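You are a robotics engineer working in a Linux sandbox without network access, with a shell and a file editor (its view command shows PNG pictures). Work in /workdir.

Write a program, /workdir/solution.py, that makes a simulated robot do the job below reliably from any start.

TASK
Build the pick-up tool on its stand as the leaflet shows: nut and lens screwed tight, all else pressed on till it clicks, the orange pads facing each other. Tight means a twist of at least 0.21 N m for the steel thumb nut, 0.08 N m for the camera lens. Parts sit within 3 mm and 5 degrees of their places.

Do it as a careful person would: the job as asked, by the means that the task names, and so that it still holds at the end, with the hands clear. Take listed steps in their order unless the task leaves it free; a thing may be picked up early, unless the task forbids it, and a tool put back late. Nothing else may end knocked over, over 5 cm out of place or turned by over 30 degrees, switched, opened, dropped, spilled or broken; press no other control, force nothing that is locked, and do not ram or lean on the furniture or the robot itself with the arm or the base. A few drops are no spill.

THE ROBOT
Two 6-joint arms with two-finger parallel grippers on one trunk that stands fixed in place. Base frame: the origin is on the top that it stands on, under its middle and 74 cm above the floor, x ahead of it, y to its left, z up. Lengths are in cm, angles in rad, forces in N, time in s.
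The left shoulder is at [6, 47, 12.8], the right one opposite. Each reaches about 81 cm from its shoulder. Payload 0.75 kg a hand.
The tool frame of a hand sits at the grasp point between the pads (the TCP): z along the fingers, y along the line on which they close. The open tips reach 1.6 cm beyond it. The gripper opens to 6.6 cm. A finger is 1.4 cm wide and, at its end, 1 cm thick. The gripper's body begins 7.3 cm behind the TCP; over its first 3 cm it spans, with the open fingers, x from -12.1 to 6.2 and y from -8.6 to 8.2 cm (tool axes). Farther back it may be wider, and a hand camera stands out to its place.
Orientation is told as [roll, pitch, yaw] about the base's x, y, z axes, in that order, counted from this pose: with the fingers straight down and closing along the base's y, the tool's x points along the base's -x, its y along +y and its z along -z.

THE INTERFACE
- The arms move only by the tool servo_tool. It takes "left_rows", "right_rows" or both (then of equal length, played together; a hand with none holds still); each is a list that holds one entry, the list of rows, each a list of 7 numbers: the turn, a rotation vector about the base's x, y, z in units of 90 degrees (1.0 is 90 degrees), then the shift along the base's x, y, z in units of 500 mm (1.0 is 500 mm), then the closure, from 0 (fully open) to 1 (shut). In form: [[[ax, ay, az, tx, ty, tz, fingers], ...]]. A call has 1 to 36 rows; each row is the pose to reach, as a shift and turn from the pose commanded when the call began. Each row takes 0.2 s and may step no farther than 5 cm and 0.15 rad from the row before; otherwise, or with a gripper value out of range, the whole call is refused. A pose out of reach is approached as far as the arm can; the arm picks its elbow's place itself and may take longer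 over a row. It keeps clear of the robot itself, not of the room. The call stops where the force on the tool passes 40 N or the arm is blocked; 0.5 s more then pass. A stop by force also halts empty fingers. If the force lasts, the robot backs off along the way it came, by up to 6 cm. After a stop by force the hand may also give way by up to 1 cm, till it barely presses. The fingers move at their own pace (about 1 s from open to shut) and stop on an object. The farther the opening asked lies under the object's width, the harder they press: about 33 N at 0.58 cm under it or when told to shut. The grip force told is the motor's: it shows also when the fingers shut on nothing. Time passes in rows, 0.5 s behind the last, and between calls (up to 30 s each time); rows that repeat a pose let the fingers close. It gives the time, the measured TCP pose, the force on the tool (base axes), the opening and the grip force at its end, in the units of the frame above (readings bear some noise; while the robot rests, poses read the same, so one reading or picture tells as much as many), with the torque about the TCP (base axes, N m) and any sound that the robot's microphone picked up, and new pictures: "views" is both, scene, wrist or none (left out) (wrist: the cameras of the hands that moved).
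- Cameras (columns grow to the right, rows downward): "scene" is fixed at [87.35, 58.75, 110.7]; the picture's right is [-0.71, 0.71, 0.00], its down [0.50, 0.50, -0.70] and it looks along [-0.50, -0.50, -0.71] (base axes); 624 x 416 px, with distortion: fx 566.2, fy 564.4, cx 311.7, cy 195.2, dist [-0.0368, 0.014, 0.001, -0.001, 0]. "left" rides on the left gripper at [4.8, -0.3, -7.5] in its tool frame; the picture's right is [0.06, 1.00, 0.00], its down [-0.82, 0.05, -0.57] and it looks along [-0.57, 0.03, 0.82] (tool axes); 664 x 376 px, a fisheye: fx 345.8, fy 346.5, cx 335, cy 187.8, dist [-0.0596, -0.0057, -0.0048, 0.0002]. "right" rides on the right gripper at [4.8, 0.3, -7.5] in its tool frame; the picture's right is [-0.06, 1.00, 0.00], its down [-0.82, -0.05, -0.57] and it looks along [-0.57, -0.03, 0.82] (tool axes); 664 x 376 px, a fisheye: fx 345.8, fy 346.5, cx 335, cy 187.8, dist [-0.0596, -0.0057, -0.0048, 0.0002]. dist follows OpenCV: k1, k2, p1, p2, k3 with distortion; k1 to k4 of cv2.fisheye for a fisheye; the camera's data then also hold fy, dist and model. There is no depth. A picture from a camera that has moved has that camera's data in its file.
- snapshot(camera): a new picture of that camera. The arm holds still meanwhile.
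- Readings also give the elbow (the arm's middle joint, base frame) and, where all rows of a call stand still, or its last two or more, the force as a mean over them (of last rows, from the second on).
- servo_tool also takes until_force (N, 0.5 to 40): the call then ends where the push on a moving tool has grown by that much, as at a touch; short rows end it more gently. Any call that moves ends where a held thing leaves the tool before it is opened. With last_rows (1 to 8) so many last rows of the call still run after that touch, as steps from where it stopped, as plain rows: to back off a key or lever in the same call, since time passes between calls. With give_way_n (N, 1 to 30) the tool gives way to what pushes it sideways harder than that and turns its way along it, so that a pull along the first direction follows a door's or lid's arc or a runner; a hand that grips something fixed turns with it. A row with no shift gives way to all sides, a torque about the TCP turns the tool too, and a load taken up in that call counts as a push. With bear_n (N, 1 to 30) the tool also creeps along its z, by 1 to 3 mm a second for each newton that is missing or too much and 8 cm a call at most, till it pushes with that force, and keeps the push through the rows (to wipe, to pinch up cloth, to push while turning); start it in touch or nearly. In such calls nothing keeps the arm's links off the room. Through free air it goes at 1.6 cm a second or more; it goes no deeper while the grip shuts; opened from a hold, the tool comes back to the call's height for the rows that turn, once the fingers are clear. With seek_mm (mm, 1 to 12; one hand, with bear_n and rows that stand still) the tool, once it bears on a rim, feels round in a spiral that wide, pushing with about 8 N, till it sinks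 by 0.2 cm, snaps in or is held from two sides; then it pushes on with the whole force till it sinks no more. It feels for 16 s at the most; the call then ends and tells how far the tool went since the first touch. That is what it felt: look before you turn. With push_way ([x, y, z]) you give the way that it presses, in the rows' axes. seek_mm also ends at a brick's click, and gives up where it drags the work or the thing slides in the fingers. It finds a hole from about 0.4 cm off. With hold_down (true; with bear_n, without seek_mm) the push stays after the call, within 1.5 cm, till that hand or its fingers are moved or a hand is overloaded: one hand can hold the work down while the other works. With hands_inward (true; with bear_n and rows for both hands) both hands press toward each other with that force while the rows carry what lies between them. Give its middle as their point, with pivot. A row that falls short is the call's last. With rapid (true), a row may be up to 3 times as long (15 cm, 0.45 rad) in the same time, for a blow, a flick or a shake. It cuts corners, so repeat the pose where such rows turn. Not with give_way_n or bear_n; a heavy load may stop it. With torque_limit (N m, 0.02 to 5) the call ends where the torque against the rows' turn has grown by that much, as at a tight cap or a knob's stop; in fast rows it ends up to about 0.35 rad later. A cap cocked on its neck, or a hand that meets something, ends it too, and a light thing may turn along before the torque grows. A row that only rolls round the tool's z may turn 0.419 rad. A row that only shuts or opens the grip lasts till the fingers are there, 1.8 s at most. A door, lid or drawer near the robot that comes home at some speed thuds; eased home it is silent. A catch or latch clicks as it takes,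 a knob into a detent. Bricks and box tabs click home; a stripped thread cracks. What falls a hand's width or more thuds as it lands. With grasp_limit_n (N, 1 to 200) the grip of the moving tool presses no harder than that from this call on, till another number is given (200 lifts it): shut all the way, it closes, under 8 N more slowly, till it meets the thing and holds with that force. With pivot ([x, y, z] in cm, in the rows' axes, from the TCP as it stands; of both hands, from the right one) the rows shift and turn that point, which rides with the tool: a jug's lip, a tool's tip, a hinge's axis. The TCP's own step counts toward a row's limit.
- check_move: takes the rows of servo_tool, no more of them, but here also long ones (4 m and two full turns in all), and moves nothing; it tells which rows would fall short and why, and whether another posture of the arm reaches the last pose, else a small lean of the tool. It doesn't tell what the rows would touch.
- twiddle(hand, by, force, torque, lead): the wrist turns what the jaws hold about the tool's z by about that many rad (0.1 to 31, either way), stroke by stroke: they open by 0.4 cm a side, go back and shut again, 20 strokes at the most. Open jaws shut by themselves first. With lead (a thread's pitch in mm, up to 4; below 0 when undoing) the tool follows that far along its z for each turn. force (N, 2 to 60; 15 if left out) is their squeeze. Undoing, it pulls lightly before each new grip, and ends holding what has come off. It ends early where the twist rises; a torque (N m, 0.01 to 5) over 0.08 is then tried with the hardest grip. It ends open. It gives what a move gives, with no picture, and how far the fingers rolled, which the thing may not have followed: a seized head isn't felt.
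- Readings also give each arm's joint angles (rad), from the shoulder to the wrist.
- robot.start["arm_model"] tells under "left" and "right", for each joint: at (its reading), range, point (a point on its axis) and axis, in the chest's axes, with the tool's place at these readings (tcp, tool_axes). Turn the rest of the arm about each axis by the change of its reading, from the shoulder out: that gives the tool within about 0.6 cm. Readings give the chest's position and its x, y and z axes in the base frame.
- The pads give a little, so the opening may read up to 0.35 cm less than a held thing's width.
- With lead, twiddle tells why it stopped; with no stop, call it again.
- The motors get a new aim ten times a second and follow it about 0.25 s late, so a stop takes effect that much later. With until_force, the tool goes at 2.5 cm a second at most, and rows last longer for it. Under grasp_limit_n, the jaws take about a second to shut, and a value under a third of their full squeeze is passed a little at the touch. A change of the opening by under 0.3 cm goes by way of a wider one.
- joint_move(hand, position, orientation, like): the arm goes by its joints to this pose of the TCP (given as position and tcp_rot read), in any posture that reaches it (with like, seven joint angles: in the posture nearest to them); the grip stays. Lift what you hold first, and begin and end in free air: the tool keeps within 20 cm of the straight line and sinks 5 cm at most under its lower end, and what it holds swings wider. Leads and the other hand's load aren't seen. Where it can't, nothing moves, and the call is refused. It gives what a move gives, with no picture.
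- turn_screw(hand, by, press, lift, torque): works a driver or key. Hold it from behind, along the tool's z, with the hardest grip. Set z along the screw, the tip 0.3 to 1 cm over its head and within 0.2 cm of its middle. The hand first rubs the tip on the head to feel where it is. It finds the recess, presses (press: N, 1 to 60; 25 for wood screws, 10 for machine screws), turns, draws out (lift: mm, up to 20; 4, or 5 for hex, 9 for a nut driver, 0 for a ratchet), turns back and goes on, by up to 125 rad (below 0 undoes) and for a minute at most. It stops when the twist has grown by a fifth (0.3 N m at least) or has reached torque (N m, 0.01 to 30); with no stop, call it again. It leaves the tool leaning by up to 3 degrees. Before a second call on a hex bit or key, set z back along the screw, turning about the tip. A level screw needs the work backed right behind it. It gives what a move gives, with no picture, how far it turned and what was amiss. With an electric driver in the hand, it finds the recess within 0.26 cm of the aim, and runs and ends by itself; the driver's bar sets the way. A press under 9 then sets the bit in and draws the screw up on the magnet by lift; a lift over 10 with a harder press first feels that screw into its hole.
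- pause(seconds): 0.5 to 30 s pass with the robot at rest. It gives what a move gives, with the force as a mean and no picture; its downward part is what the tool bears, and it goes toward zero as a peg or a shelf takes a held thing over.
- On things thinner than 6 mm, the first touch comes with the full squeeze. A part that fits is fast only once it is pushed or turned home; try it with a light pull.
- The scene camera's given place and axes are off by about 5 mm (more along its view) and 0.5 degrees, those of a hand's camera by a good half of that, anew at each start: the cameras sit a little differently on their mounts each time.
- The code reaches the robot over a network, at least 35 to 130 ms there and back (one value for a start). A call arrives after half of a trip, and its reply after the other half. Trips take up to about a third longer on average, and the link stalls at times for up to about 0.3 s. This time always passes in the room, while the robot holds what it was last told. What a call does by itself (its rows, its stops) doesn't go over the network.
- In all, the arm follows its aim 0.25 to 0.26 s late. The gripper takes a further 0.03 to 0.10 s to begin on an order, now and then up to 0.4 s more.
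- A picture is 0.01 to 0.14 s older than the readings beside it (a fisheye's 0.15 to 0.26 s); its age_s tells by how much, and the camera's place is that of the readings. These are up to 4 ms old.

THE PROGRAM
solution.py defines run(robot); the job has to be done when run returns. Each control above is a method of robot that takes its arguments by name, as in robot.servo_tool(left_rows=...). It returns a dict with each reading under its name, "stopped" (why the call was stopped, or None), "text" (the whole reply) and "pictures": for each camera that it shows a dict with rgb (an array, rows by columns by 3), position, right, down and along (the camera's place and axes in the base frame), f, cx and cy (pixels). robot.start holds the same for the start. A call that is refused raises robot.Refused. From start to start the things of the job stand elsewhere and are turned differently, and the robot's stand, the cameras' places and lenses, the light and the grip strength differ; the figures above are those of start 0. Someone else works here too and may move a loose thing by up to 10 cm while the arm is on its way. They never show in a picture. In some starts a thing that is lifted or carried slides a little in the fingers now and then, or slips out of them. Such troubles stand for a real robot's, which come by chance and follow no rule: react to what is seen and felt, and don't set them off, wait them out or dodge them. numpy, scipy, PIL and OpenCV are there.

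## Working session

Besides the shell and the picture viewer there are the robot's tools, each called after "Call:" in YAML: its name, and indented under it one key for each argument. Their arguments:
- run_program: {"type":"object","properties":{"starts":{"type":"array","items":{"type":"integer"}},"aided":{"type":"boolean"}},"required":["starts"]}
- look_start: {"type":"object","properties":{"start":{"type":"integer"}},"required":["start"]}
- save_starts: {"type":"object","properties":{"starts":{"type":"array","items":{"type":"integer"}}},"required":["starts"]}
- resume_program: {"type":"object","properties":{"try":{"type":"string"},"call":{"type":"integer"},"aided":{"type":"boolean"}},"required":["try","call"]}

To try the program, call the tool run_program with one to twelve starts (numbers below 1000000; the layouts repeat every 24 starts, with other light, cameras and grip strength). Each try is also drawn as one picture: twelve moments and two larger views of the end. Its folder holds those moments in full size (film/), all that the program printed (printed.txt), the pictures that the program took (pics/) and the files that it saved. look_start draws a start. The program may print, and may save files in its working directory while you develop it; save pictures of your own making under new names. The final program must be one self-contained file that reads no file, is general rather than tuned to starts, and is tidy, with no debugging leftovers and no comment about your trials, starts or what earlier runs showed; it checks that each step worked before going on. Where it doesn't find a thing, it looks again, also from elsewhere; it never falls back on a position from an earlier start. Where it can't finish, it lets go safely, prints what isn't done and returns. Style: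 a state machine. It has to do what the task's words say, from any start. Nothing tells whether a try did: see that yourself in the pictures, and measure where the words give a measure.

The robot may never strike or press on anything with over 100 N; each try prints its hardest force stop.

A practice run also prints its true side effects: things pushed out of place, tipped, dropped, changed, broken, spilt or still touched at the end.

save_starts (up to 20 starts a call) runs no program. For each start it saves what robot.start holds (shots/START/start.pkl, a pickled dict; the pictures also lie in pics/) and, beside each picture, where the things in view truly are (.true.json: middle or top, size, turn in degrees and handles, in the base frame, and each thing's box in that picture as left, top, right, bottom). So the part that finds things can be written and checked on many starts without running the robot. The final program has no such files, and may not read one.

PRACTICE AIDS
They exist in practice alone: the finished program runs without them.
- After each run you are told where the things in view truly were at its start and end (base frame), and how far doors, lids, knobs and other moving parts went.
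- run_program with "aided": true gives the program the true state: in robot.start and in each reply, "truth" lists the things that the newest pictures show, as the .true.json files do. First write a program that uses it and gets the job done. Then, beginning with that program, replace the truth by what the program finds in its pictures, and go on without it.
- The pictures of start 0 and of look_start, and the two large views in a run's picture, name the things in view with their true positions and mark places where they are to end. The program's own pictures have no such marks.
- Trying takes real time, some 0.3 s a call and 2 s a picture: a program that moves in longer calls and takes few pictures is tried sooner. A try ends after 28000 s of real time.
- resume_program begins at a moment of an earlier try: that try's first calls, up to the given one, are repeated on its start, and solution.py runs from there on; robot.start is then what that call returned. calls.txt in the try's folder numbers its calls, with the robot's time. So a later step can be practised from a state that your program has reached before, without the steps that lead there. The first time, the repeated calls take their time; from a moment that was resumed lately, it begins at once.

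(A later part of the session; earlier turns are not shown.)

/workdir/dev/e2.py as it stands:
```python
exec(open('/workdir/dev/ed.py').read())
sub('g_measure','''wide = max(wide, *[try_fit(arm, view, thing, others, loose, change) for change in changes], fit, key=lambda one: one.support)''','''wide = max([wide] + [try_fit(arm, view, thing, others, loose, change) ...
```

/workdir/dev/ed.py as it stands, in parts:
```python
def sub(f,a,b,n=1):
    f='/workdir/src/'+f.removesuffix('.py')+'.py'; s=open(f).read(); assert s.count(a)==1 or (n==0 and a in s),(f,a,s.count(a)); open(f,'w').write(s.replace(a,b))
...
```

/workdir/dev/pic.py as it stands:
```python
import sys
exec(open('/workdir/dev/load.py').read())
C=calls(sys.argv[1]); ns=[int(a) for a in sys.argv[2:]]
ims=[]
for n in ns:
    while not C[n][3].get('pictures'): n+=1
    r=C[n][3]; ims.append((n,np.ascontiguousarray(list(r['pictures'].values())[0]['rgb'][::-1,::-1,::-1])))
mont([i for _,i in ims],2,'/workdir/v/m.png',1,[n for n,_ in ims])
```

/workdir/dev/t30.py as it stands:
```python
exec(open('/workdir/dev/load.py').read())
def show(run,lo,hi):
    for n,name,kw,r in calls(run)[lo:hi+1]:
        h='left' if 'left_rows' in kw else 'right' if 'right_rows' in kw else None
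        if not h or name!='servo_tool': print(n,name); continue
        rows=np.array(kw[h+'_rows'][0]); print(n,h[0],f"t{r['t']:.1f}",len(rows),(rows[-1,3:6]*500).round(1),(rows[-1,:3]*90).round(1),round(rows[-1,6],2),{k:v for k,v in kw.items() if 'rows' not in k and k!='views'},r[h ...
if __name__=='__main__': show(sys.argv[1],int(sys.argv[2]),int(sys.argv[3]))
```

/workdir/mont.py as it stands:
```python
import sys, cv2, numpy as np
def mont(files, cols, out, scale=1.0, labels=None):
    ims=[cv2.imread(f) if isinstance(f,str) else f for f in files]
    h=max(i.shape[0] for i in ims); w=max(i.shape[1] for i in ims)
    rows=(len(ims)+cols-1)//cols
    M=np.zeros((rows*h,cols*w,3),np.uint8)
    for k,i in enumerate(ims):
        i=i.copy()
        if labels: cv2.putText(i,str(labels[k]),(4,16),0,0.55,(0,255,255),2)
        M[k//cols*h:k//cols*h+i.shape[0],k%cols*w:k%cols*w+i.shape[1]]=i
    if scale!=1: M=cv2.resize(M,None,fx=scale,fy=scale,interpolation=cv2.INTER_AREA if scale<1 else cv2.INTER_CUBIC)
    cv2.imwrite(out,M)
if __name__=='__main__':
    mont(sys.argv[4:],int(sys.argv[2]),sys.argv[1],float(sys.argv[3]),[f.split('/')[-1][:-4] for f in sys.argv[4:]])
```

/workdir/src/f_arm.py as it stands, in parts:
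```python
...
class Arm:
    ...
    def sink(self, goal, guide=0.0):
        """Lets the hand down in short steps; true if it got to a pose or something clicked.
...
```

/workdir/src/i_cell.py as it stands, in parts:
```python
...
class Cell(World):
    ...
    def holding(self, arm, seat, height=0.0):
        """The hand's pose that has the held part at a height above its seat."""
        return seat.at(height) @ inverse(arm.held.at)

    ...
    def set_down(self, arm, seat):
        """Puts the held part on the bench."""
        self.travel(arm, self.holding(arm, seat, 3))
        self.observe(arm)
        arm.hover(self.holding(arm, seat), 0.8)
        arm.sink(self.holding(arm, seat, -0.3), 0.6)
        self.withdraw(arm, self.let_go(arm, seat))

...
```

```bash
cd /workdir; cat src/i_world.py src/i_plan.py
```

```text
# ----------------------------------------------------------------------------------------
# What stands where
# ----------------------------------------------------------------------------------------

STOCK = {kind: 1 for kind in [*HANDLING, "stand", "rest"]} | {"cup": 2, "finger": 2}


class Shot(namedtuple("Shot", "arm q view")):
    """A view, and the joint readings at which it was taken."""

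    def camera(self):
        return self.arm.tool_at(self.q) @ self.arm.mount


class Surroundings:
    """Where the bench should show and does not, something is taken to stand like a board that leans away."""

    CELLS = np.dstack(np.meshgrid(np.arange(-40.0, 90), np.arange(-80.0, 80), 0.0))
    SLOPE, TOP = 1.8, 28.0

    def __init__(self, shots=(), things=(), arm_bases=()):
        seen, bench = np.zeros((2, *self.CELLS.shape[:2]), bool)
        for shot in shots:
            view = shot.view
            pixels = view.lens.project(apply(inverse(shot.camera()), self.CELLS))
            plain = np.linalg.norm(tint(cv2.GaussianBlur(view.image, (0, 0), 1.5)) * (0.35, 1, 1), axis=2) < 0.13
            plain = sample(plain * view.clear, pixels, cv2.INTER_NEAREST)
            bench |= cv2.morphologyEx(plain, cv2.MORPH_OPEN, np.ones((3, 3))) > 0
            seen |= cv2.erode(sample(view.clear, pixels, cv2.INTER_NEAREST), np.ones((5, 5))) > 0
        bench |= self.covered(things, 1.2)
        nearest = tuple(distance_transform_edt(~(seen | bench), return_distances=False, return_indices=True))
        hidden = cv2.morphologyEx((seen & ~bench)[nearest].astype(np.uint8), cv2.MORPH_OPEN, np.ones((7, 7))) > 0
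        board = hidden & ~self.covered(arm_bases, 4)
        self.inland, self.beside = self.distances(hidden), self.distances(board)
        self.before = cv2.erode(self.distances(board, (30, 1)), np.ones((13, 1)))

    def covered(self, things, margin):
        cells = np.zeros(self.CELLS.shape[:2], bool)
        for shape, at in (thing.footprint() for thing in things):
            cells |= shape.distance(apply(inverse(at), self.CELLS.reshape(-1, 3))).reshape(cells.shape) < margin
        return cells

    @staticmethod
    def distances(area, pitch=1):
        """How far each cell is from an area; below zero inside it."""
        signed = distance_transform_edt(~area, pitch) - distance_transform_edt(area, pitch) if area.any() else 99.0 + area
        return signed.astype(np.float32)

    def value(self, field, points):
        return sample(field, points[..., :2] - self.CELLS[0, 0, :2])

    def inland_at(self, points):
        return self.value(self.inland, points)

    def room(self, points):
        over = np.maximum(self.value(self.before, points) + points[:, 2] / self.SLOPE, points[:, 2] - self.TOP)
        return np.maximum(self.value(self.beside, points), over).min()


class World:
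    def __init__(self, robot):
        self.robot, self.belief = robot, Belief()
        self.arms = [Arm(robot, side, self.belief) for side in ("left", "right")]
        self.fixtures = [Thing("pole", flat(0, 0))] + [Thing("arm base", flat(*arm.shoulder[:2])) for arm in self.arms]
        self.things, self.surroundings = [], Surroundings()

    def all_of(self, kind):
        return [thing for thing in self.things if thing.kind == kind]

    def missing(self):
        return [kind for kind, count in STOCK.items() if len(self.all_of(kind)) < count]

    def add(self, kind, at, doubt):
        thing = Thing(kind, at)
        self.things.append(thing)
        self.belief.reset(thing, doubt)
        return thing

    def drop(self, thing):
        self.things.remove(thing)
        self.belief.forget(thing)

    def discover(self, arm, view):
        """Notes each upright thing that a view shows, as one seen before or as a new one."""
        scan = Scan(view, arm.tool @ arm.mount, self.surroundings)
        sightings = distinct(scan.guesses(STOCK, SURE, calibrated=False), SURE)
        for merit, kind, at in sorted(sightings, key=lambda s: (not self.all_of(s[1]), STOCK[s[1]], -s[0])):
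            seen_at = inverse(scan.camera) @ at
            fits = [(*self.compare(arm, thing, seen_at), thing) for thing in self.all_of(kind)]
            surprise, start, thing = min(fits, key=lambda entry: entry[0], default=(np.inf, seen_at, None))
            if surprise <= 20 and STOCK[kind] > 1 and np.linalg.norm((arm.tool @ arm.mount @ seen_at - thing.at)[:2, 3]) > 2:
                continue  # it may as well be the other one of the pair
            if surprise > 20:
                at, start = arm.tool @ arm.mount @ seen_at, seen_at
                eye = (arm.tool @ arm.mount)[:3, 3]
                foot = eye + (at[:3, 3] - eye) * eye[2] / (eye[2] - at[2, 3])
                thing = self.add(kind, flat(*foot[:2], 0, yaw_of(at)), spread([0.1, 0.1, 20], [4, 4, 0.02 + 0.4 * (kind == "finger")]))
            guess, jacobians = arm.sight(thing)
            fit = Fit(view, thing.shape, guess, self.belief.doubt(jacobians) + model_doubt(thing.shape, guess), on_table=True, start=start)
            thing.evidence += merit - 1.05
            if fit.support > GOOD_FIT - 0.1:
                take_in(arm, thing, fit)

    def compare(self, arm, thing, seen_at):
        """How surprising it would be that a sighting is of this thing, and the sighting turned as the thing is."""
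        guess, jacobians = arm.sight(thing)
        angle = yaw_of(inverse(seen_at) @ guess)
        seen_at = seen_at @ flat(0, 0, 0, angle - wrap(angle, 2 * np.pi / symmetry(thing.kind)))
        miss = twist_between(guess, seen_at)
        ray = inverse(guess)[:3, 3]
        doubt = self.belief.doubt(jacobians) + spread(12, 0.15) + block_diag(np.zeros((3, 3)), np.outer(ray, ray) * 0.03 ** 2)
        return miss @ np.linalg.solve(doubt, miss), seen_at

    def prune(self):
        """Keeps the things that were seen well, and of each kind no more than there are."""
        kept = []
        for thing in sorted(self.things, key=lambda thing: -thing.evidence):
            if (thing.evidence < 0.25 or sum(other.kind == thing.kind for other in kept) >= STOCK[thing.kind]
                    or any(overlap(thing.shape, thing.at, other.shape, other.at) for other in kept + self.fixtures)):
                self.drop(thing)
            else:
                kept.append(thing)

    def scan(self, shot, but=None):
        """A scan of a picture in which the known things are accounted for."""
        arm, q, view = shot
        scan = Scan(view, shot.camera(), self.surroundings)
        for thing in self.things + self.fixtures:
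            if thing is not but and thing.holder in (None, arm):
                scan.explain(thing.shape, arm.tool_at(q) @ thing.at if thing.holder else thing.at)
        return scan

    def obstacles(self, *but, more=()):
        standing = [thing for thing in self.things if thing.holder is None and thing not in but]
        return Obstacles([*self.fixtures, *standing, *more], self.surroundings)

    def vacant(self, kind, at):
        """Whether a thing of this kind is missing, and no other stands in this place."""
        return kind in self.missing() and not any(overlap(SHAPES[kind], at, other.shape, other.at)
                                                  for other in self.things + self.fixtures if other.holder is None)

    def observe(self, arm, loose=()):
        """Takes a picture and refines the belief on the things near by, first on those that show the most edges."""
        view = arm.look()
        for thing in self.things:
            thing.support = 0.0
        seen = {thing: arm.sight(thing)[0] for thing in self.things if thing.holder in (None, arm)}
        seen = {thing: at for thing, at in seen.items()
                if in_view(view, thing.shape, at) > (0.05 if thing.holder or thing.kind == "plate" else 0.3)}

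        def neighbours(thing):
            if thing.holder:
                hull = apply(seen[thing], thing.shape.hull)
                return [other for other, at in seen.items() if other.shape.distance(apply(inverse(at), hull)).min() < 0.5]
            return [other for other in seen if other.holder or gap(other, thing) < 6]

        def rank(thing):
            outline = Outline(view, thing.shape, seen[thing], hiders_of(arm, thing, neighbours(thing)))
            return thing.holder is None, -outline.weight.sum()

        for thing in sorted((thing for thing, at in seen.items() if np.linalg.norm(at[:3, 3]) < 36), key=rank):
            thing.support = track(arm, view, thing, neighbours(thing), thing in loose)
        return Shot(arm, arm.q, view)

    def is_gone(self, shot, thing):
        """Whether a picture has a thing's place in view and does not show it there."""
        return in_view(shot.view, thing.shape, inverse(shot.camera()) @ thing.at) > 0.8 and self.merit(shot, thing) < 0.7

    def merit(self, shot, thing):
        """How well a picture bears out that a thing stands where it is believed to."""
        return self.scan(shot, thing).weigh(thing.shape, thing.at, resting_doubt(thing.at, 0.5, 1, 0.08, 0.08))[0]
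# ----------------------------------------------------------------------------------------
# Choosing the hand and the grip for a part
# ----------------------------------------------------------------------------------------


class Seat(namedtuple("Seat", "base place")):
    """A pose on a thing, or on the bench if there is no base."""

    def at(self, height=0.0):
        return raised(self.base.at @ self.place if self.base else self.place, height)

    def turned(self, angle):
        return Seat(self.base, self.place @ flat(0, 0, 0, angle))


Plan = namedtuple("Plan", "cost arm part grip width seat")
LEANS = (0, -12, 12, -24, 24, -36)
DUCKING_LEANS = (-48, -52, -56, -60)
STEEP_LEANS = (28, 32, 36, *DUCKING_LEANS)
NARROW = ("vacuum block", "gripper body", "finger")


def priced(plans, price):
    """The plans that have a price, with it added to their cost; the cheapest first."""
    plans = (plan._replace(cost=plan.cost + price(plan)) for plan in plans)
    return sorted((plan for plan in plans if plan.cost < np.inf), key=lambda plan: plan.cost)


def key_of(arm, tool):
    return (arm, *np.round(tool[:3].ravel(), 2))


@cache
def over_bench(lean):
    """A leaning hand, as low as it may go."""
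    tool = downward(0, 0, 0, 0, lean * DEG)
    return raised(tool, -min(apply(tool, jaw_points(2))[:, 2].min() - 0.1, apply(tool, BODY_POINTS)[:, 2].min() - 0.7))


def puttings(kind, grip):
    """The best way each to put a held part down so that it will stand, lie, or stay upside down: cost and pose."""
    shape, best = SHAPES[kind], {}
    rests = [(tilt_of(poses[0]), 10 * DEG) for poses in resting_poses(kind)]
    rests[0] = (0.0, max(4 * DEG, shape.tipping - 17 * DEG))
    for lean in range(-88, 37, 4):
        at = over_bench(lean) @ inverse(grip)
        for tilt, margin in rests:
            if abs(tilt_of(at) - tilt) < margin:
                drop, turnings = at[2, 3] + shape.lowest(at[:3, :3]), round(tilt / (90 * DEG))
                cost = 20 * turnings + abs(tilt_of(at) - tilt) / (4 * DEG) + 4 * max(drop, 0)
                if drop < 1.2 * shape.radius - 0.3 and cost < best.get(turnings, [np.inf])[0]:
                    best[turnings] = cost, flat(*-apply(at, shape.middle)[:2], max(-drop, 0)) @ at
    return best.values()


class Planner:
    """Plans for one part, among the things as they stand now or among other obstacles."""

    def __init__(self, cell, part, obstacles=None):
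        self.cell, self.part, self.how = cell, part, HANDLING[part.kind]
        self.obstacles = obstacles or cell.obstacles()
        self.picking_costs, self.onward_costs, self.verdicts = {}, {}, {}

    def mounting(self, seat, detour):
        """The best way to put the part on a seat, or to move it first if that saves more than the cost of a detour."""
        leans = LEANS[:1] if self.part.kind in THREADS else LEANS
        placings = priced(self.holds(flat(0, 0), leans, seat), self.placing_cost)
        turned = [plan._replace(grip=flat(0, 0, 0, angle) @ plan.grip, seat=seat.turned(-angle))
                  for plan in placings for angle in self.how.turns if tilt_of(self.part.at) < 30 * DEG]
        direct = self.best_allowed(priced(turned, self.picking_cost))
        if not placings or direct and direct.cost < placings[0].cost + detour + 4:
            return direct
        move = self.best_allowed(priced(self.movings(placings), lambda plan: detour))
        return min(filter(None, (direct, move)), key=lambda plan: plan.cost, default=None)

    def moving(self):
        """The best way to put the part on a free spot."""
        return self.best_allowed(self.movings([]))

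    def gripping(self):
        """The best way to grip the part where it is."""
        return self.best_allowed(self.picks())

    def ducking(self):
        """The best way to grip the part where it is, from under a wider one that overhangs it."""
        holds = self.holds(self.part.at, DUCKING_LEANS, Seat(None, self.part.at))
        return self.best_allowed(priced([plan._replace(grip=plan.grip @ flat(0.9, 0)) for plan in holds], self.picking_cost))

    def picks(self):
        """The ways to take the part as it is; a standing finger may be taken askew, as the jaws turn it square."""
        at = self.part.at
        skews = (0, -20, 20) if self.part.kind == "finger" and at[2, 2] > 0.8 else (0,)
        return priced(self.holds(at, LEANS + STEEP_LEANS, Seat(None, at), skews), self.picking_cost)

    def holds(self, at, leans, seat, skews=(0,)):
        """The ways to hold the part if it stands so; leaning costs, and so does gripping a narrow part askew or endwise."""
        kind = self.part.kind
        return [Plan(min((lean / 12) ** 2, abs(lean) / 6) + abs(skew) / 4 + 3 * (kind in NARROW and at[2, 2] > 0.8 > abs(grip[1, 1])),
                     arm, self.part, grip, width, seat)
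                for lean, skew in product(leans, skews) for grip, width in grips(kind, at, lean * DEG, skew * DEG)
                for arm in self.cell.arms]

    def picking_cost(self, plan):
        """The cost of taking the part so; dearer where a like try has failed."""
        tool = self.part.at @ plan.grip
        key = key_of(plan.arm, tool)
        if key not in self.picking_costs:
            failures = sum(arm is plan.arm and np.sum(was[:3, :3] * tool[:3, :3]) > 2.8 for arm, was in self.cell.failed)
            opening = min(plan.width + 1.2, FULL_OPENING)
            self.picking_costs[key] = hand_cost(plan.arm, tool, opening, self.obstacles) + 3 * failures
        return self.picking_costs[key]

    def placing_cost(self, plan):
        """The cost of holding the part on its seat; the camera should see the stand, and a thread needs room to turn."""
        arm, kind, tool = plan.arm, self.part.kind, plan.seat.at() @ plan.grip
        cost = strain(arm, raised(tool, self.how.entry + 1))
        if cost == np.inf:
            return cost
        opening, obstacles = plan.width + 0.8, self.cell.obstacles(self.part, more=[Thing(kind, plan.seat.at())])
        cost += hand_cost(arm, tool, opening, obstacles)
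        if plan.seat.base:
            points = [(x, y, STAND_TOP) for x in range(-9, 10, 3) for y in (-4, 0, 4)]
            pixels = arm.lens.project(apply(inverse(tool @ arm.mount) @ self.cell.all_of("stand")[0].at, points))
            cost += 1.5 * (1 - np.mean((pixels > (60, 0)).all(1) & (pixels < (600, 230)).all(1)))
        if plan.seat.base and kind in THREADS and cost < np.inf:
            cost += 3 * strain(arm, raised(tool, 2))
            cost += sum(hand_cost(arm, tool @ flat(0, 0, 0, roll), opening + 0.3, obstacles) for roll in (-0.9, 0.9)) / 4
        return cost

    def guard_cost(self, arm, tool):
        """A cost for a pose that the robot's guard against meeting itself barely allows; infinite if it does not."""
        key = key_of(arm, tool)
        if key not in self.verdicts and len(self.verdicts) < 90:
            allowed = self.cell.allowed
            self.verdicts[key] = np.inf if not allowed(arm, tool) else 0 if allowed(arm, tool, 0.7) else 4
        return self.verdicts.get(key, np.inf)

    def best_allowed(self, plans):
        best = None
        for plan in plans:
            if best and plan.cost >= best.cost:
                break
            cost = plan.cost
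            for at in (self.part.at, plan.seat.at()):
                cost += self.guard_cost(plan.arm, at @ plan.grip) if cost < np.inf else 0
            if cost < (best.cost if best else np.inf):
                best = plan._replace(cost=cost)
        return best

    def free_spots(self):
        """Spots all over the bench where the part can be put, each with a cost for its nearness to other things."""
        obstacles, spots = self.cell.obstacles(self.part), []
        grid = [np.array([[x, y, 0.2]]) for x in range(14, 37, 2) for y in range(-30, 31, 2)]
        rooms = [min(obstacles.room(spot, 0.1), obstacles.surroundings.room(spot) - 4) - self.part.shape.radius for spot in grid]
        costs = [max(0, 6 - room) + np.hypot(spot[0, 0] - 24, spot[0, 1] / 2) / 10 for room, spot in zip(rooms, grid)]
        for k in np.argsort(costs):
            if rooms[k] > 1 and len(spots) < 14 and all(np.linalg.norm(grid[k][0, :2] - spot) > 5 for _, spot in spots):
                spots.append((costs[k], grid[k][0, :2]))
        return spots

    def onward_cost(self, spot, at, stands, placings):
        """How hard it would be to go on from where the part is put down: to mount it, or else to stand it up."""
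        yaw = yaw_of(at) if stands else np.arctan2(at[1, 2], at[0, 2])
        key = (*spot, round(yaw / (15 * DEG)), stands)
        if key not in self.onward_costs:
            if stands:
                period = 2 * np.pi / len(self.how.turns)
                yaws = [yaw + period * round(wrap(yaw_of(plan.seat.at()) - yaw) / period) for plan in placings]
                costs = [plan.cost + strain(plan.arm, flat(*spot, 0, yaw) @ plan.grip) for plan, yaw in zip(placings, yaws)]
            else:
                costs = [hand_cost(arm, downward(*spot, 2, yaw, 28 * DEG), 3, self.obstacles) for arm in self.cell.arms]
            self.onward_costs[key] = min(min(costs, default=0), 40)
        return self.onward_costs[key]

    def movings(self, placings):
        """The ways to put the part on a free spot, more upright than it is if that can be, and handy for what follows."""
        placings = [plan for arm in self.cell.arms for plan in [plan for plan in placings if plan.arm is arm][:6]]
        ways = sorted(((plan.cost + cost, at, plan) for plan in self.picks() for cost, at in puttings(self.part.kind, plan.grip)),
                      key=lambda way: way[0])
        spots, plans, taken = self.free_spots(), [], []
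        for cost, at, plan in ways:
            if taken.count(plan.arm) < 6 and len(self.verdicts) < 70 and self.guard_cost(plan.arm, self.part.at @ plan.grip) < np.inf:
                taken.append(plan.arm)
                for crowding, spot in spots:
                    for place in (flat(*spot, 0, yaw) @ at for yaw in ROUND[::2]):
                        if strain(plan.arm, place @ plan.grip) < 5:
                            onward = self.onward_cost(spot, place, cost - plan.cost < 20, placings)
                            plans.append(plan._replace(cost=cost + crowding + onward, seat=Seat(None, place)))
        likely = sorted(plans, key=lambda plan: plan.cost + 2 * strain(plan.arm, plan.seat.place @ plan.grip))
        return priced(likely[:250], self.placing_cost)
```

```bash
cd /workdir; python3 - <<'E'
exec(open('/workdir/dev/ed.py').read())
sub('i_cell','arm.sink(self.holding(arm, seat, -0.3), 0.6)','arm.sink(self.holding(arm, seat, -0.1), 0.6)')
E
grep -n "arm.sink(self.holding(arm, seat, -0" src/i_cell.py; cat dev/ed.py; grep -v " see " runs/049_start183/log.txt | grep -n -i -B6 -A6 "did not get down" | cut -c1-220 | head -70
```

```text
224:        arm.sink(self.holding(arm, seat, -0.1), 0.6)
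def sub(f,a,b,n=1):
    f='/workdir/src/'+f.removesuffix('.py')+'.py'; s=open(f).read(); assert s.count(a)==1 or (n==0 and a in s),(f,a,s.count(a)); open(f,'w').write(s.replace(a,b))
def span(f,a,b,new):
    """replace from the start of a up to (not including) b; b=None: to the end"""
    f='/workdir/src/'+f.removesuffix('.py')+'.py'; s=open(f).read(); assert s.count(a)==1,(f,a,s.count(a)); i=s.index(a); j=len(s) if b is None else s.index(b,i); open(f,'w').write(s[:i]+new+s[j:])
108-[652 935s]  merit camera 1.22
109-[654 941s]   ! snap 
110-[656 946s]  reseated True
111-[674 952s] == state656 real 1537s cup [ 17. -19.] r c15.8 w1.76 164/-12>-179/-12 (19s)
112-[677 966s]  merit cup 1.31
113-[680 971s]  merit cup 1.36
114:[681 974s] Trouble: the hand did not get down to the cup.
115-[686 983s]  hints cup1.40(17,-19,-0.0,t0)
116-[694 996s]  inspected>1.07 cup1.35(17,-19,-0.0,t0)
117-[710 996s] == state694 real 1606s cup [  5. -23.] r c17.2 w1.78 106/0>-179/0 (19s)
118-[713 1008s]  merit cup 1.36
119-[716 1012s]  merit cup 1.3
120-[736 1040s]   ! snap 
121-[736 1040s]  sink True SNAP 21.6/7 19.6/4 18.6/6 14.7/12 14.3/7 11.3/8 10.3/2 8.8/11 5.6/4 4.4/5 2.8/1 xy [ 0.  -0.1]
122-[736 1040s]  inserted None [-0.1 -0.1 -0.7 -0.4  0.4  0.1] grip 4.8
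123-[739 1044s] CHECK cup SEARCH sup0.68 [-0.1 -0.1 -0.  -0.1 -0.1  0.1] true [16.0, -10.6] z10.5 yaw-77.0 tilt0
124-[743 1044s] == state739 real 1665s cup [ 17. -19.] r c10.8 w1.76 165/-12>136/-12 (3s)
125-[746 1050s]  merit cup 1.33
126-[749 1057s]  merit cup 1.35
127:[750 1060s] Trouble: the hand did not get down to the cup.
128-[755 1068s]  hints cup1.40(17,-19,-0.0,t0)
129-[763 1081s]  inspected>1.07 cup1.35(17,-19,-0.0,t0)
130-[767 1081s] == state763 real 1718s cup [ 17. -19.] r c11.7 w1.78 105/-36>136/-36 (5s)
131-[770 1088s]  merit cup 1.38
132-[773 1095s]  merit cup 1.35
133-[793 1122s]   ! snap 
```

```bash
cd /workdir; cat src/h_plan.py; cat src/b_models.py
```

```text
# ----------------------------------------------------------------------------------------
# Room for the hand, reach, routes and the choice of grips
# ----------------------------------------------------------------------------------------

JOINT_LOW = np.array([-2.95, -1.75, 0.25, -2.9, 0.2, -2.9])
JOINT_HIGH = np.array([2.95, 1.18, 2.86, 2.9, 2.14, 2.9])
ROUND = np.arange(24) * 15 * DEG
HALVES, QUARTERS = ROUND[::12], ROUND[::6]

# How a part is gripped (height of the fingertips on it, yaws of the hand); the turns that leave it looking the
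# same; how far above its seat it first meets its counterpart, and below what height it is surely in; and the
# opening with which the fingertips can press on its top.
Handling = namedtuple("Handling", "tips yaws turns entry inside pressing")
HANDLING = {
    "plate": Handling(1.05, ROUND, [0.0], 3.7, 0.8, None),
    "nut": Handling(0.6, ROUND, ROUND, 1.25, 0.95, None),
    "blue coupling": Handling(0.9, ROUND, ROUND, 0.9, 0.75, 0.1),
    "red coupling": Handling(0.9, ROUND, ROUND, 0.9, 0.75, 0.1),
    "vacuum block": Handling(1.0, QUARTERS, HALVES, 0.6, 0.3, None),
    "gripper body": Handling(1.8, QUARTERS, HALVES, 0.6, 0.3, None),
    "camera": Handling(2.2, QUARTERS, QUARTERS, 0.6, 0.3, None),
    "lens": Handling(0.85, ROUND, ROUND, 0.55, 0.48, None),
    "cup": Handling(0.5, ROUND, ROUND, 0.7, 0.55, 0.1),
    "finger": Handling(2.2, QUARTERS, [0.0], 0.8, 0.6, 0.1),
    "ring light": Handling(0.25, ROUND, ROUND, 1.5, 1.1, 4.0),
    "diffuser": Handling(0.25, ROUND, ROUND, 0.7, 0.55, 4.0),
}
HANDLES = {"plate": Shape(disc("alu", 3.8, 0, 2.4))}
LYING_GRIPS = {"finger": 3.55, "blue coupling": 1.8, "red coupling": 1.8, "cup": 1.4, "gripper body": 3.0, "camera": 3.2}

# How far above its seat a screwed part's thread starts, and its pitch; the squeeze and the twist for running
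# it down; the squeeze and the twists to try for in tightening it.
Thread = namedtuple("Thread", "start pitch squeeze snug hard tight")
THREADS = {"nut": Thread(0.6, 0.1, 18, 0.08, 200, (0.26, 0.24, 0.22)), "lens": Thread(0.3, 0.1, 7, 0.05, 14, (0.11, 0.1, 0.09))}


def downward(x, y, z, yaw, lean=0.0):
    """A tool pose with the camera looking along the yaw; a positive lean swings the fingers back toward it."""
    return pose((x, y, z), turn(Z * yaw) @ turn(Y * lean) @ DOWN)


def raised(p, height):
    return flat(0, 0, height) @ p


def leans_back(tool):
    """Whether the hand leans as it does to reach in under its own shoulder."""
    return tool[2, 0] > 0.45


def above(tool, height):
    """The hand lifted; drawn back along its fingers too if it would else meet the shoulder or lose sight of what is below."""
    back = tool[:3, 2] * (1, 1, 0) / max(-tool[2, 2], 0.65)
    return pose(height * (Z - back * (tool[2, 0] < 0 or leans_back(tool)))) @ tool


def top_of(shape, at):
    return at[2, 3] - shape.lowest(-at[:3, :3])


def span(shape, grip):
    """Where the two pads of a hand meet a shape, along the line on which they close."""
    pad = apply(grip, [(x, 0, z) for x in np.linspace(-0.6, 0.6, 5) for z in np.linspace(-0.6, TIP - 0.05, 12)])
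    eyes = apply(grip, [(0, -200, 0), (0, 200, 0)])
    return [side * 200 * (1 - shape.cast(eye, pad - eye)[0].min()) for side, eye in zip((-1, 1), eyes)]


def grips(kind, at, lean, skew):
    """The hand's poses, in a part's frame, that take it as it stands or lies; each with the width held."""
    how, shape, axis = HANDLING[kind], SHAPES[kind], at[:3, 2]
    floor = at[2, 3] + shape.lowest(at[:3, :3])
    if abs(axis[2]) > 0.8:
        height = how.tips + 0.7 if axis[2] > 0 else max(shape.middle[2], shape.high[2] - 1.5)
        ways = [(yaw + skew + yaw_of(at), height) for yaw in how.yaws]
    else:
        heights = [LYING_GRIPS.get(kind, how.tips + 0.7), 0.9 * shape.middle[2]]
        ways = product(QUARTERS + np.arctan2(axis[1], axis[0]), heights)
    for yaw, height in ways:
        tool = downward(*apply(at, (0, 0, height)), yaw, lean) @ flat(0, 0, 0.7 - TIP)
        tool = raised(tool, max(0, floor + 0.15 - apply(tool, jaw_points(2))[:, 2].min()))
        low, high = span(HANDLES.get(kind, shape), inverse(at) @ tool)
        if 0.5 < high - low < FULL_OPENING - 0.6:
            yield inverse(at) @ tool @ flat(0, (low + high) / 2), high - low


@cache
def jaw_points(opening):
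    points = []
    for z in (TIP, 0.9, 0.0, -1.2, -2.4, -3.6, -4.8, -6.0):
        up = TIP - z
        thickness = np.clip(0.3 + 0.6 * up, 1.0, 3.4)
        xs = np.linspace(min(-0.7, -0.1 - 0.17 * up), 0.9 + (0.24 if z > -3.6 else 0.32) * up, 4)
        points += [(x, side * (opening / 2 + y), z) for x in xs for y in np.linspace(0, thickness, 4) for side in (-1, 1)]
    return np.array(points)


BODY_POINTS = np.array([(x, y, z) for z, pitch in ((-7.3, 1.6), (-11.0, 3.3))
                        for xs, ys in (((-12.1, 6.2), (-3.0, 3.0)), ((-3.0, 3.3), (-8.6, 8.6)))
                        for x in spaced(*xs, pitch) for y in spaced(*ys, pitch)]
                       + [(x, y, z) for z in (-14, -17, -20) for x in (-3.5, 0, 3.5) for y in (-3.5, 0, 3.5)])


def hand_points(opening):
    return np.vstack([jaw_points(round(opening, 1)), BODY_POINTS])


def forearm_points(arm, q):
    elbow, wrist = chain(arm.shoulder, q)[1][2:4]
    return np.linspace(wrist, elbow, 16)[:10] - Z * 3.5


class Obstacles:
    """The things that a hand must keep off, and the surroundings that it should."""

    def __init__(self, things, surroundings):
        self.solids = [(*thing.footprint(), thing) for thing in things]
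        self.surroundings = surroundings

    def room(self, points, stretch=1, guarded=0.0):
        """The least distance between the points and the things; the robot's own parts may count as farther off."""
        least = 9.0
        middle = (points.min(0) + points.max(0))[:2] / 2
        radius = np.linalg.norm(points[:, :2] - middle, axis=1).max()
        lowest = points[:, 2].min()
        for shape, at, thing in self.solids:
            if np.hypot(*(at[:2, 3] - middle)) < radius + shape.radius + 4 and lowest < at[2, 3] + shape.high[2] + 4:
                local = apply(inverse(at), points)
                distance = shape.distance(local, stretch)
                if thing.base:
                    distance = np.where(local[:, 2] < 0, np.maximum(distance, -local[:, 2]), distance)
                least = min(least, distance.min() + guarded * (thing.kind in ("pole", "arm base")))
        return least


def strain(arm, tool):
    """A cost for the joints' nearness to their ends; infinite beyond them."""
    q = arm.joints(tool)
    margin = np.minimum(q - JOINT_LOW, JOINT_HIGH - q)
    if margin.min() < 0:
        return np.inf
    margin[2] = min(q[2] - JOINT_LOW[2], 5 * (JOINT_HIGH[2] - q[2]))
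    return np.maximum(0, 1 - margin / (0.3, 0.1, 0.8, 0.3, 0.15, 0.8)) ** 2 @ (1, 1, 4, 1, 1, 1)


def hand_cost(arm, tool, opening, obstacles):
    """A cost for a pose of the hand among the obstacles; infinite where it cannot be."""
    cost = strain(arm, tool)
    body, jaws = apply(tool, BODY_POINTS), apply(tool, jaw_points(round(opening, 1)))
    if cost == np.inf or body[:, 2].min() < 0.3 or jaws[:, 2].min() < -0.1:
        return np.inf
    jaw_room = obstacles.room(jaws, 3, 1.5)
    if jaw_room < 0.05:
        return np.inf
    forearm = forearm_points(arm, arm.joints(tool))
    body_room = min(obstacles.room(body, 1, 1.5), obstacles.room(forearm, 1, 1.5) - 1.5)
    if body_room < 1:
        return np.inf
    body_room = min(body_room, body[:, 2].min() + 1.5, obstacles.surroundings.room(np.vstack([body, forearm])))
    return cost + 9 * max(0, 1 - jaw_room / 1.1) ** 2 + 8 * max(0, 1 - body_room / 4) ** 2


def within_reach(arm, tool):
    """The pose, drawn toward the shoulder if the arm would be stretched there."""
    wrist = tool[:3, 3] - tool[:3, 2] * HAND - arm.shoulder
    allowed = np.sqrt(max(58.8 ** 2 - wrist[2] ** 2, 1.0))
    return flat(*wrist[:2] * min(0, allowed / np.hypot(*wrist[:2]) - 1)) @ tool


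def detours(arm, goal):
    """Spots by way of which a hand may go if the direct way is barred; the last is for getting round the pole."""
    behind = any(end[0, 3] < 2 and abs(end[1, 3]) < 16 for end in (arm.tool, goal))
    return [(x, y * arm.sign) for x, y in [(26, 20), (24, 36)] + [(0, 23)] * behind]


def routes(arm, goal, obstacles):
    """Paths of joint readings that take the hand and what it holds over the things to a pose, the best first."""
    points = np.vstack([jaw_points(round(arm.opening, 1))[::5], BODY_POINTS])
    if arm.held:
        points = np.vstack([points, apply(arm.held.at, arm.held.shape.hull)])

    def clearance(q):
        placed = apply(arm.tool_at(q), points)
        return min(obstacles.room(placed), obstacles.surroundings.room(placed), placed[:, 2].min())

    ends = [arm.tool, goal]
    at_ends = [clearance(arm.joints(end)) for end in ends]

    def want(q):
        """How much nearer to the things a pose is than it should be, so far from the route's ends."""
        away = [np.linalg.norm((arm.tool_at(q) - end)[:2, 3]) for end in ends]
        return min(2.5, *(np.array(at_ends) + 0.4 * np.array(away))) - clearance(q)

    narrow = []
    for detour in [None] + detours(arm, goal):
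        for height in (0, 10, 14, 18, 22, 27):
            stops = [raised(end, max(0, height - end[2, 3])) for end in ends]
            if detour:
                middle = arm.tool_at((arm.q + arm.joints(goal)) / 2)
                stops.insert(1, pose((*detour, max(height, 10)), middle[:3, :3]))
            stops = [within_reach(arm, stop) for stop in stops]
            across = arm.paced(arm.joints(stops[0]), [arm.joints(stop) for stop in stops[1:]], 0.8)
            path = arm.line(stops[0], 3.0) + across + arm.line(goal, 3.0, stops[-1])
            wanting = max(want(q) for q in path)
            if wanting < 0.2:
                yield path
            elif wanting < 2 and min(map(clearance, path)) > min(0.5, *at_ends) - 0.1:
                narrow.append((wanting + 0.2 * len(narrow), path))
    yield from (path for _, path in sorted(narrow, key=lambda entry: entry[0]))
TABLE_COLOUR = np.array([110.0, 140.0, 170.0])
COLOURS = {  # side, top
    "alu": ((90, 91, 92), (172, 173, 176)),
    "grey": ((70, 72, 75), (119, 122, 123)),
    "steel": ((70, 84, 98), (178, 180, 180)),
    "matt steel": ((72, 77, 82), (178, 178, 174)),
    "stand": ((45, 53, 63), (75, 85, 100)),
    "black": ((28, 33, 38), (52, 55, 57)),
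    "white": ((140, 148, 153), (215, 223, 234)),
    "red": ((115, 38, 41), (175, 68, 66)),
    "blue": ((33, 65, 135), (66, 108, 192)),
    "green": ((35, 90, 52), (70, 153, 92)),
    "orange": ((165, 85, 40), (190, 118, 66)),
    "brass": ((80, 78, 45), (168, 142, 68)),
    "yellow": ((138, 133, 36), (175, 170, 75)),
    "glass": ((62, 67, 110), (62, 67, 110)),
    "slate": ((58, 73, 93), (128, 136, 148)),
    "socket": ((33, 34, 35), (68, 70, 71)),
    "hole": ((50, 50, 53), (50, 50, 53)),
}
MATERIALS = list(COLOURS)
FACE_COLOURS = np.array(list(COLOURS.values()), float)


def blend(colours, light):
    return colours[:, 0] + light[:, None] * (colours[:, 1] - colours[:, 0])


def both(make):
    return make(-1) + make(1)


def coupling(colour):
    return disc("steel", 1.39, 0, 1.44) + disc(colour, 1.39, 1.44, 2.5) + disc("hole", 0.56, 2.5, 2.51)


def nipple(colour, x):
    return disc(colour, 1.76, 0.8, 0.82, x, -3.8) + disc("brass", 0.6, 0.8, 1.7, x, -3.8)


STAND_TOP = 4.3
MODELS = {
    "stand": (box("stand", 16.3, 9.0, 0, 0.8) + disc("stand", 4.7, 0.8, 3.45) + disc("steel", 6.2, 3.45, STAND_TOP)
              + disc("steel", 0.6, STAND_TOP, 7.96) + disc("steel", 0.44, STAND_TOP, 5.55, 0, 2.6)
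              + box("yellow", 7.0, 1.25, 0.8, 0.81, 0, -3.6)
              + both(lambda s: box("stand", 0.95, 7.95, 0.8, STAND_TOP, 7.2 * s)
                     + box("stand", 2.0, 1.8, 0, 0.35, 9.15 * s))),
    "plate": (box("alu", 19, 9.6, 0, 0.8) + disc("alu", 3.8, 0.8, 2.4) + disc("hole", 0.66, 2.4, 2.41)
              + disc("hole", 0.6, 0.8, 0.81, 0, 2.6) + nipple("red", -2.6) + nipple("blue", 0.8)
              + rim("alu", 4.7, 4.7, 0.3, 0.8, 1.4, -6.6) + rim("alu", 5.9, 3.3, 0.3, 0.8, 1.4, 6.2, -1.8)
              + rim("alu", 5.7, 2.5, 0.3, 0.8, 1.4, 6.2, 3.3)),
    "nut": disc("matt steel", 1.6, 0, 0.7) + disc("matt steel", 2.75, 0.7, 1.9) + disc("hole", 0.64, 1.9, 1.91),
    "blue coupling": coupling("blue"),
    "red coupling": coupling("red"),
    "vacuum block": (box("brass", 5, 1.8, 0, 2.33)
                     + both(lambda s: disc("steel", 1.0, 2.33, 5.39, 1.6 * s) + disc("steel", 0.44, 5.39, 6.1, 1.6 * s))),
    "gripper body": (box("slate", 5.2, 2.6, 0, 4.0)
                     + both(lambda s: rim("socket", 1.64, 2.04, 0.28, 4.0, 4.8, 1.6 * s)
                            + box("black", 3.8, 0.02, 2.2, 2.8, 0, 1.3 * s))),
    "camera": (box("black", 4, 4, 0, 4.42) + disc("steel", 3.42, 4.42, 5.0, bore=2.58)
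               + both(lambda s: box("yellow", 2.65, 0.02, 1.94, 3.17, 0, 2 * s)
                      + box("yellow", 0.02, 2.65, 1.94, 3.17, 2 * s))),
    "lens": (disc("black", 2.5, 0, 0.83) + disc("black", 3.87, 0.83, 2.09) + disc("black", 3.35, 2.09, 3.3)
             + disc("black", 3.35, 3.3, 3.6, bore=2.84) + disc("glass", 2.84, 3.3, 3.31)),
    "cup": disc("green", 1.3, 0, 1.14) + disc("green", 1.48, 1.14, 1.8) + disc("green", 1.78, 1.8, 1.9),
    "finger": box("steel", 0.98, 1.38, 0, 4.4) + box("orange", 0.31, 1.38, 2.87, 4.4, 0.645),
    "ring light": (disc("black", 5.78, 0, 0.94, bore=3.5) + disc("black", 5.1, 0.94, 1.6, bore=3.5)
                   + disc("yellow", 4.65, 1.6, 1.61, bore=3.96)),
    "diffuser": disc("white", 5.77, 0, 0.75, bore=5.3) + disc("white", 5.77, 0.75, 1.1, bore=3.15),
    "rest": box("grey", 9, 4, 0, 0.45) + both(lambda s: rim("grey", 1.8, 2.25, 0.3, 0.45, 1.4, 2.15 * s)),
    "pole": disc("alu", 11.5, 0, 4.5) + disc("black", 9.5, 4.5, 12) + disc("slate", 6, 12, 90),
    "arm base": disc("black", 20, 0, 1.5) + disc("black", 14, 1.5, 17),
}
SHAPES = {kind: Shape(pieces) for kind, pieces in MODELS.items()}
```

```bash
cd /workdir; python3 dev/t30.py 049_start183 676 682 | cut -c1-260; cat dev/tr.py; python3 dev/tr.py 049_start183 "" 680 681 | cut -c1-200 | head -40
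```

```text
676 r t965.1 31 [ -85.6  209.2 -123.2] [ 14.2   0.8 164.6] 0.0 {} [19.34, -20.12, 10.04] [  1.4 -11.1 164.1] F [-1.2, -2.5, 2.1] 6.59 0.1  
677 r t965.9 1 [0. 0. 0.] [0. 0. 0.] 0.0 {} [19.33, -20.12, 10.03] [  1.4 -11.1 164.1] F [-1.3, -1.1, 2.9] 6.59 0.1  
678 r t967.8 1 [0. 0. 0.] [0. 0. 0.] 0.55 {} [19.34, -20.1, 9.98] [  1.2 -11.2 164.4] F [0.4, -0.1, 1.6] 3.01 0.0  
679 r t970.4 10 [-11.3   5.1 -58.7] [0.  0.2 0.2] 0.55 {} [18.39, -19.51, 4.36] [  1.  -11.2 164.3] F [1.1, 0.7, 3.0] 3.01 0.2  
680 r t971.1 1 [0. 0. 0.] [0. 0. 0.] 0.55 {} [18.38, -19.51, 4.35] [  1.  -11.2 164.3] F [1.1, -1.1, 3.2] 3.01 0.1  
681 r t974.5 12 [ -6.3   0.5 -24.6] [-0.   0.2  0.4] 0.55 {} [17.93, -19.43, 2.51] [  0.3 -11.2 165.1] F [2.0, -4.8, 19.1] 2.81 0.1  
682 r t977.2 11 [13.8 -0.7 47.9] [ 0.9 -0.9 -0.9] 0.55 {} [18.43, -19.82, 5.76] [  1.4 -11.5 164.9] F [0.0, 0.1, -6.0] 3.0 0.1  
exec(open('/workdir/dev/load.py').read())
run,word=sys.argv[1:3]; lo,hi=(map(int,sys.argv[3:5]) if len(sys.argv)>3 else (0,99999)); last=None
for n,name,kw,r in calls(run):
    if lo<=n<=hi and r.get('truth') and r.get('pictures'):
        z=[(t['centre'],t['yaw'],t['tilt']) for t in truth_list(r['truth']) if word in t['name']]
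        if z and z!=last: print(n,z); last=z
680 [([12.7, -6.0, 5.5], -90.0, 0), ([12.7, -6.0, 7.6], 65.0, 0), ([8.9, -3.4, 6.4], 176.0, 0), ([8.9, -6.8, 6.4], 80.0, 1), ([12.6, 0.6, 7.6], 0.0, 0), ([12.6, 0.6, 11.3], -126.0, 0), ([21.4, 25.9, 0
```

```bash
cd /workdir; python3 dev/pic.py 049_start183 677 680 686 694; ls runs/049_start183 | head; cat dev/load.py
```

```text
calls.pkl
calls.txt
film
film.png
log.txt
pics
printed.txt
snaps
solution.py
state107.pkl
import sys,glob,pickle,json,time
sys.path.insert(0,'/workdir'); sys.path.insert(0,'/workdir/dev')
from mont import mont
ORDER=[l.strip() for l in open('/workdir/src/ORDER') if l.strip()]
for _f in ORDER: exec(compile(open('/workdir/src/'+_f).read(),'/workdir/src/'+_f,'exec'))
np.set_printoptions(precision=2,suppress=True,linewidth=170)
def read_pose(r,h): return pose(r[h+'_position'],Rotation.from_euler('xyz',r[h+'_tcp_rot']).as_matrix()@DOWN)
def cam_pose(p):
    u,_,v=np.linalg.svd(np.array([p['right'],p['down'],p['along']],float).T); return pose(p['position'],u@v)
def nominal_mount(h):
    s=1 if h=='right' else -1
    u,_,v=np.linalg.svd(np.array([[-.06*s,.998,0],[-.817,-.049*s,-.575],[-.574,-.034*s,.818]]).T); return pose((4.75,.29*s,-7.55),u@v)
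_L={}
def mkview(r,h):
    p=r['pictures'][h]; k=(p['f'],p['cx'])
    if k not in _L: _L[k]=Lens(p)
    v=View(p,_L[k],nominal_mount(h),r[h+'_gripper_width']); v.read=read_pose(r,h); v.cam=v.read@nominal_mount(h); v.h=h; v.r=r; v.rgb=p['rgb']; return v
def old_views(runs=('005_start2','006_start2')):
    out={}
    for run in runs:
        for i,e in enumerate(pickle.load(open(f'/workdir/runs/{run}/log.pkl','rb'))):
            for h in ['left','right']:
                if h in e['r'].get('pictures',{}): out[f'{run[:3]}.{i}{h[0]}']=mkview(e['r'],h)
    return out
def draw(v,items,size=None,zoom=2,centre=None,on_table=False):
    """items: (shape, seen_at[, colour]); size: crop around first item"""
    pts=[(Outline(v,it[0],it[1]).pixels,it[2] if len(it)>2 else (0,0,255)) for it in items]
    im=np.ascontiguousarray(v.rgb[...,::-1]); o=np.zeros(2); wh=np.array([664,376])*zoom
    if size:
        P=pts[0][0] if len(pts[0][0]) else np.array([[330.,180]]); c=(P.min(0)+P.max(0))/2; wh=np.array(size if np.ndim(size) else (size,size)); zoom=min(wh/(P.max(0)-P.min(0)+24)); o=c-wh/2/zoom
    im=cv2.warpAffine(im,np.array([[1/zoom,0,o[0]],[0,1/zoom,o[1]]]),tuple(int(k) for k in wh),flags=cv2.INTER_CUBIC|cv2.WARP_INVERSE_MAP)
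    for P,c in pts:
        for u in (P-o)*zoom: cv2.circle(im,(int(u[0]*16),int(u[1]*16)),16,c,-1,cv2.LINE_AA,4)
    return np.ascontiguousarray(im[::-1,::-1])
def rectify(v,seen_at,z,xr,yr,res=0.02):
    xs,ys=np.meshgrid(np.arange(xr[0],xr[1],res),np.arange(yr[1],yr[0],-res))
    uv=v.lens.project(apply(seen_at,np.dstack([xs,ys,0*xs+z]))).astype(np.float32)
    im=cv2.remap(np.ascontiguousarray(v.rgb[...,::-1]),uv,None,cv2.INTER_CUBIC)
    for x in range(int(xr[0]),int(xr[1])+1):
        for y in range(int(yr[0]),int(yr[1])+1):
            cv2.drawMarker(im,(int(round((x-xr[0])/res)),int(round((yr[1]-y)/res))),(0,0,255) if x%5==0 and y%5==0 else (0,200,0),cv2.MARKER_CROSS,7)
    return im
SH={'left':np.array([6,47,12.8]),'right':np.array([6,-47,12.8])}
def calls(run):
    f=open(glob.glob(f'/workdir/runs/{run}'+('' if 'start' in run else '*')+'/calls.pkl')[0],'rb'); out=[]
    while True:
        try: out.append(pickle.load(f))
        except Exception: return out
        ps=out[-1][3].get('pictures') or {}
        for h in ps:
            if isinstance(ps[h]['rgb'],str): ps[h]=LazyPic(ps[h]); ps[h].dir=f.name.rsplit('/',1)[0]
class LazyPic(dict):
    def __getitem__(s,k):
        v=dict.__getitem__(s,k)
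        return np.ascontiguousarray(cv2.imread(s.dir+'/'+v)[...,::-1]) if k=='rgb' else v
def notes(r): return ' | '.join(l for l in r['text'].split('\n') if not l.startswith(('t:','left_','right_','chest','left joints allow','right joints allow')))
exec(open('/workdir/dev/wrap.py').read())
np.set_printoptions(precision=2,suppress=True,linewidth=170)
class Fake:
    def __init__(s,start): s.start=start
def truth_of(start):
    th={}
    for c in ['scene','left','right']:
        for t in json.load(open(f'/workdir/shots/{start%24}/pics/000_{c}.true.json'))['things']: th[(t['name'],tuple(t['centre']))]=t
    return [t for t in th.values() if t['name'] in KIND]
def replay(run):
    """yields (n, arm, view) for each snapshot, keeping the arms' readings up to date"""
    C=calls(run); B=Belief(); arms={h:Arm(Fake(C[0][3]),h,B) for h in SH}
    def gen():
        for n,name,kw,r in C[1:]:
            if 'left_position' in r:
                for a in arms.values(): a.take(r)
            if name=='snapshot' and kw['camera'] in arms:
                a=arms[kw['camera']]; p=r['pictures'][a.side]; v=View(p,a.lens,a.mount,a.opening); v.rgb=p['rgb']; v.h=a.side; yield n,a,v
    return B,arms,gen()
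def job_of(run,n=None):
    import types
    m=types.ModuleType('<run_path>'); m.__dict__.update(globals()); sys.modules['<run_path>']=m
    fs=sorted(glob.glob(f'/workdir/runs/{run}'+('' if 'start' in run else '*')+'/state*.pkl'),key=lambda f:int(f.split('state')[-1][:-4]))
    f=[f for f in fs if n is None or int(f.split('state')[-1][:-4])<=n] or fs[:1]
    j=pickle.load(open(f[-1],'rb'))
    for t in j.cell.things+j.cell.fixtures: t.shape=SHAPES[t.kind]; t.merit=getattr(t,'merit',SURE)
    return j
def shot_of(W,C,n):
    _,name,kw,r=C[n]; a=W.arms[kw['camera']=='right']; last=[c[3] for c in C[:n] if 'left_position' in c[3]][-1]; a.take(last)
    v=View(r['pictures'][a.side],a.lens,a.mount,a.opening); v.rgb=r['pictures'][a.side]['rgb']; return Shot(a,a.q,v)
```

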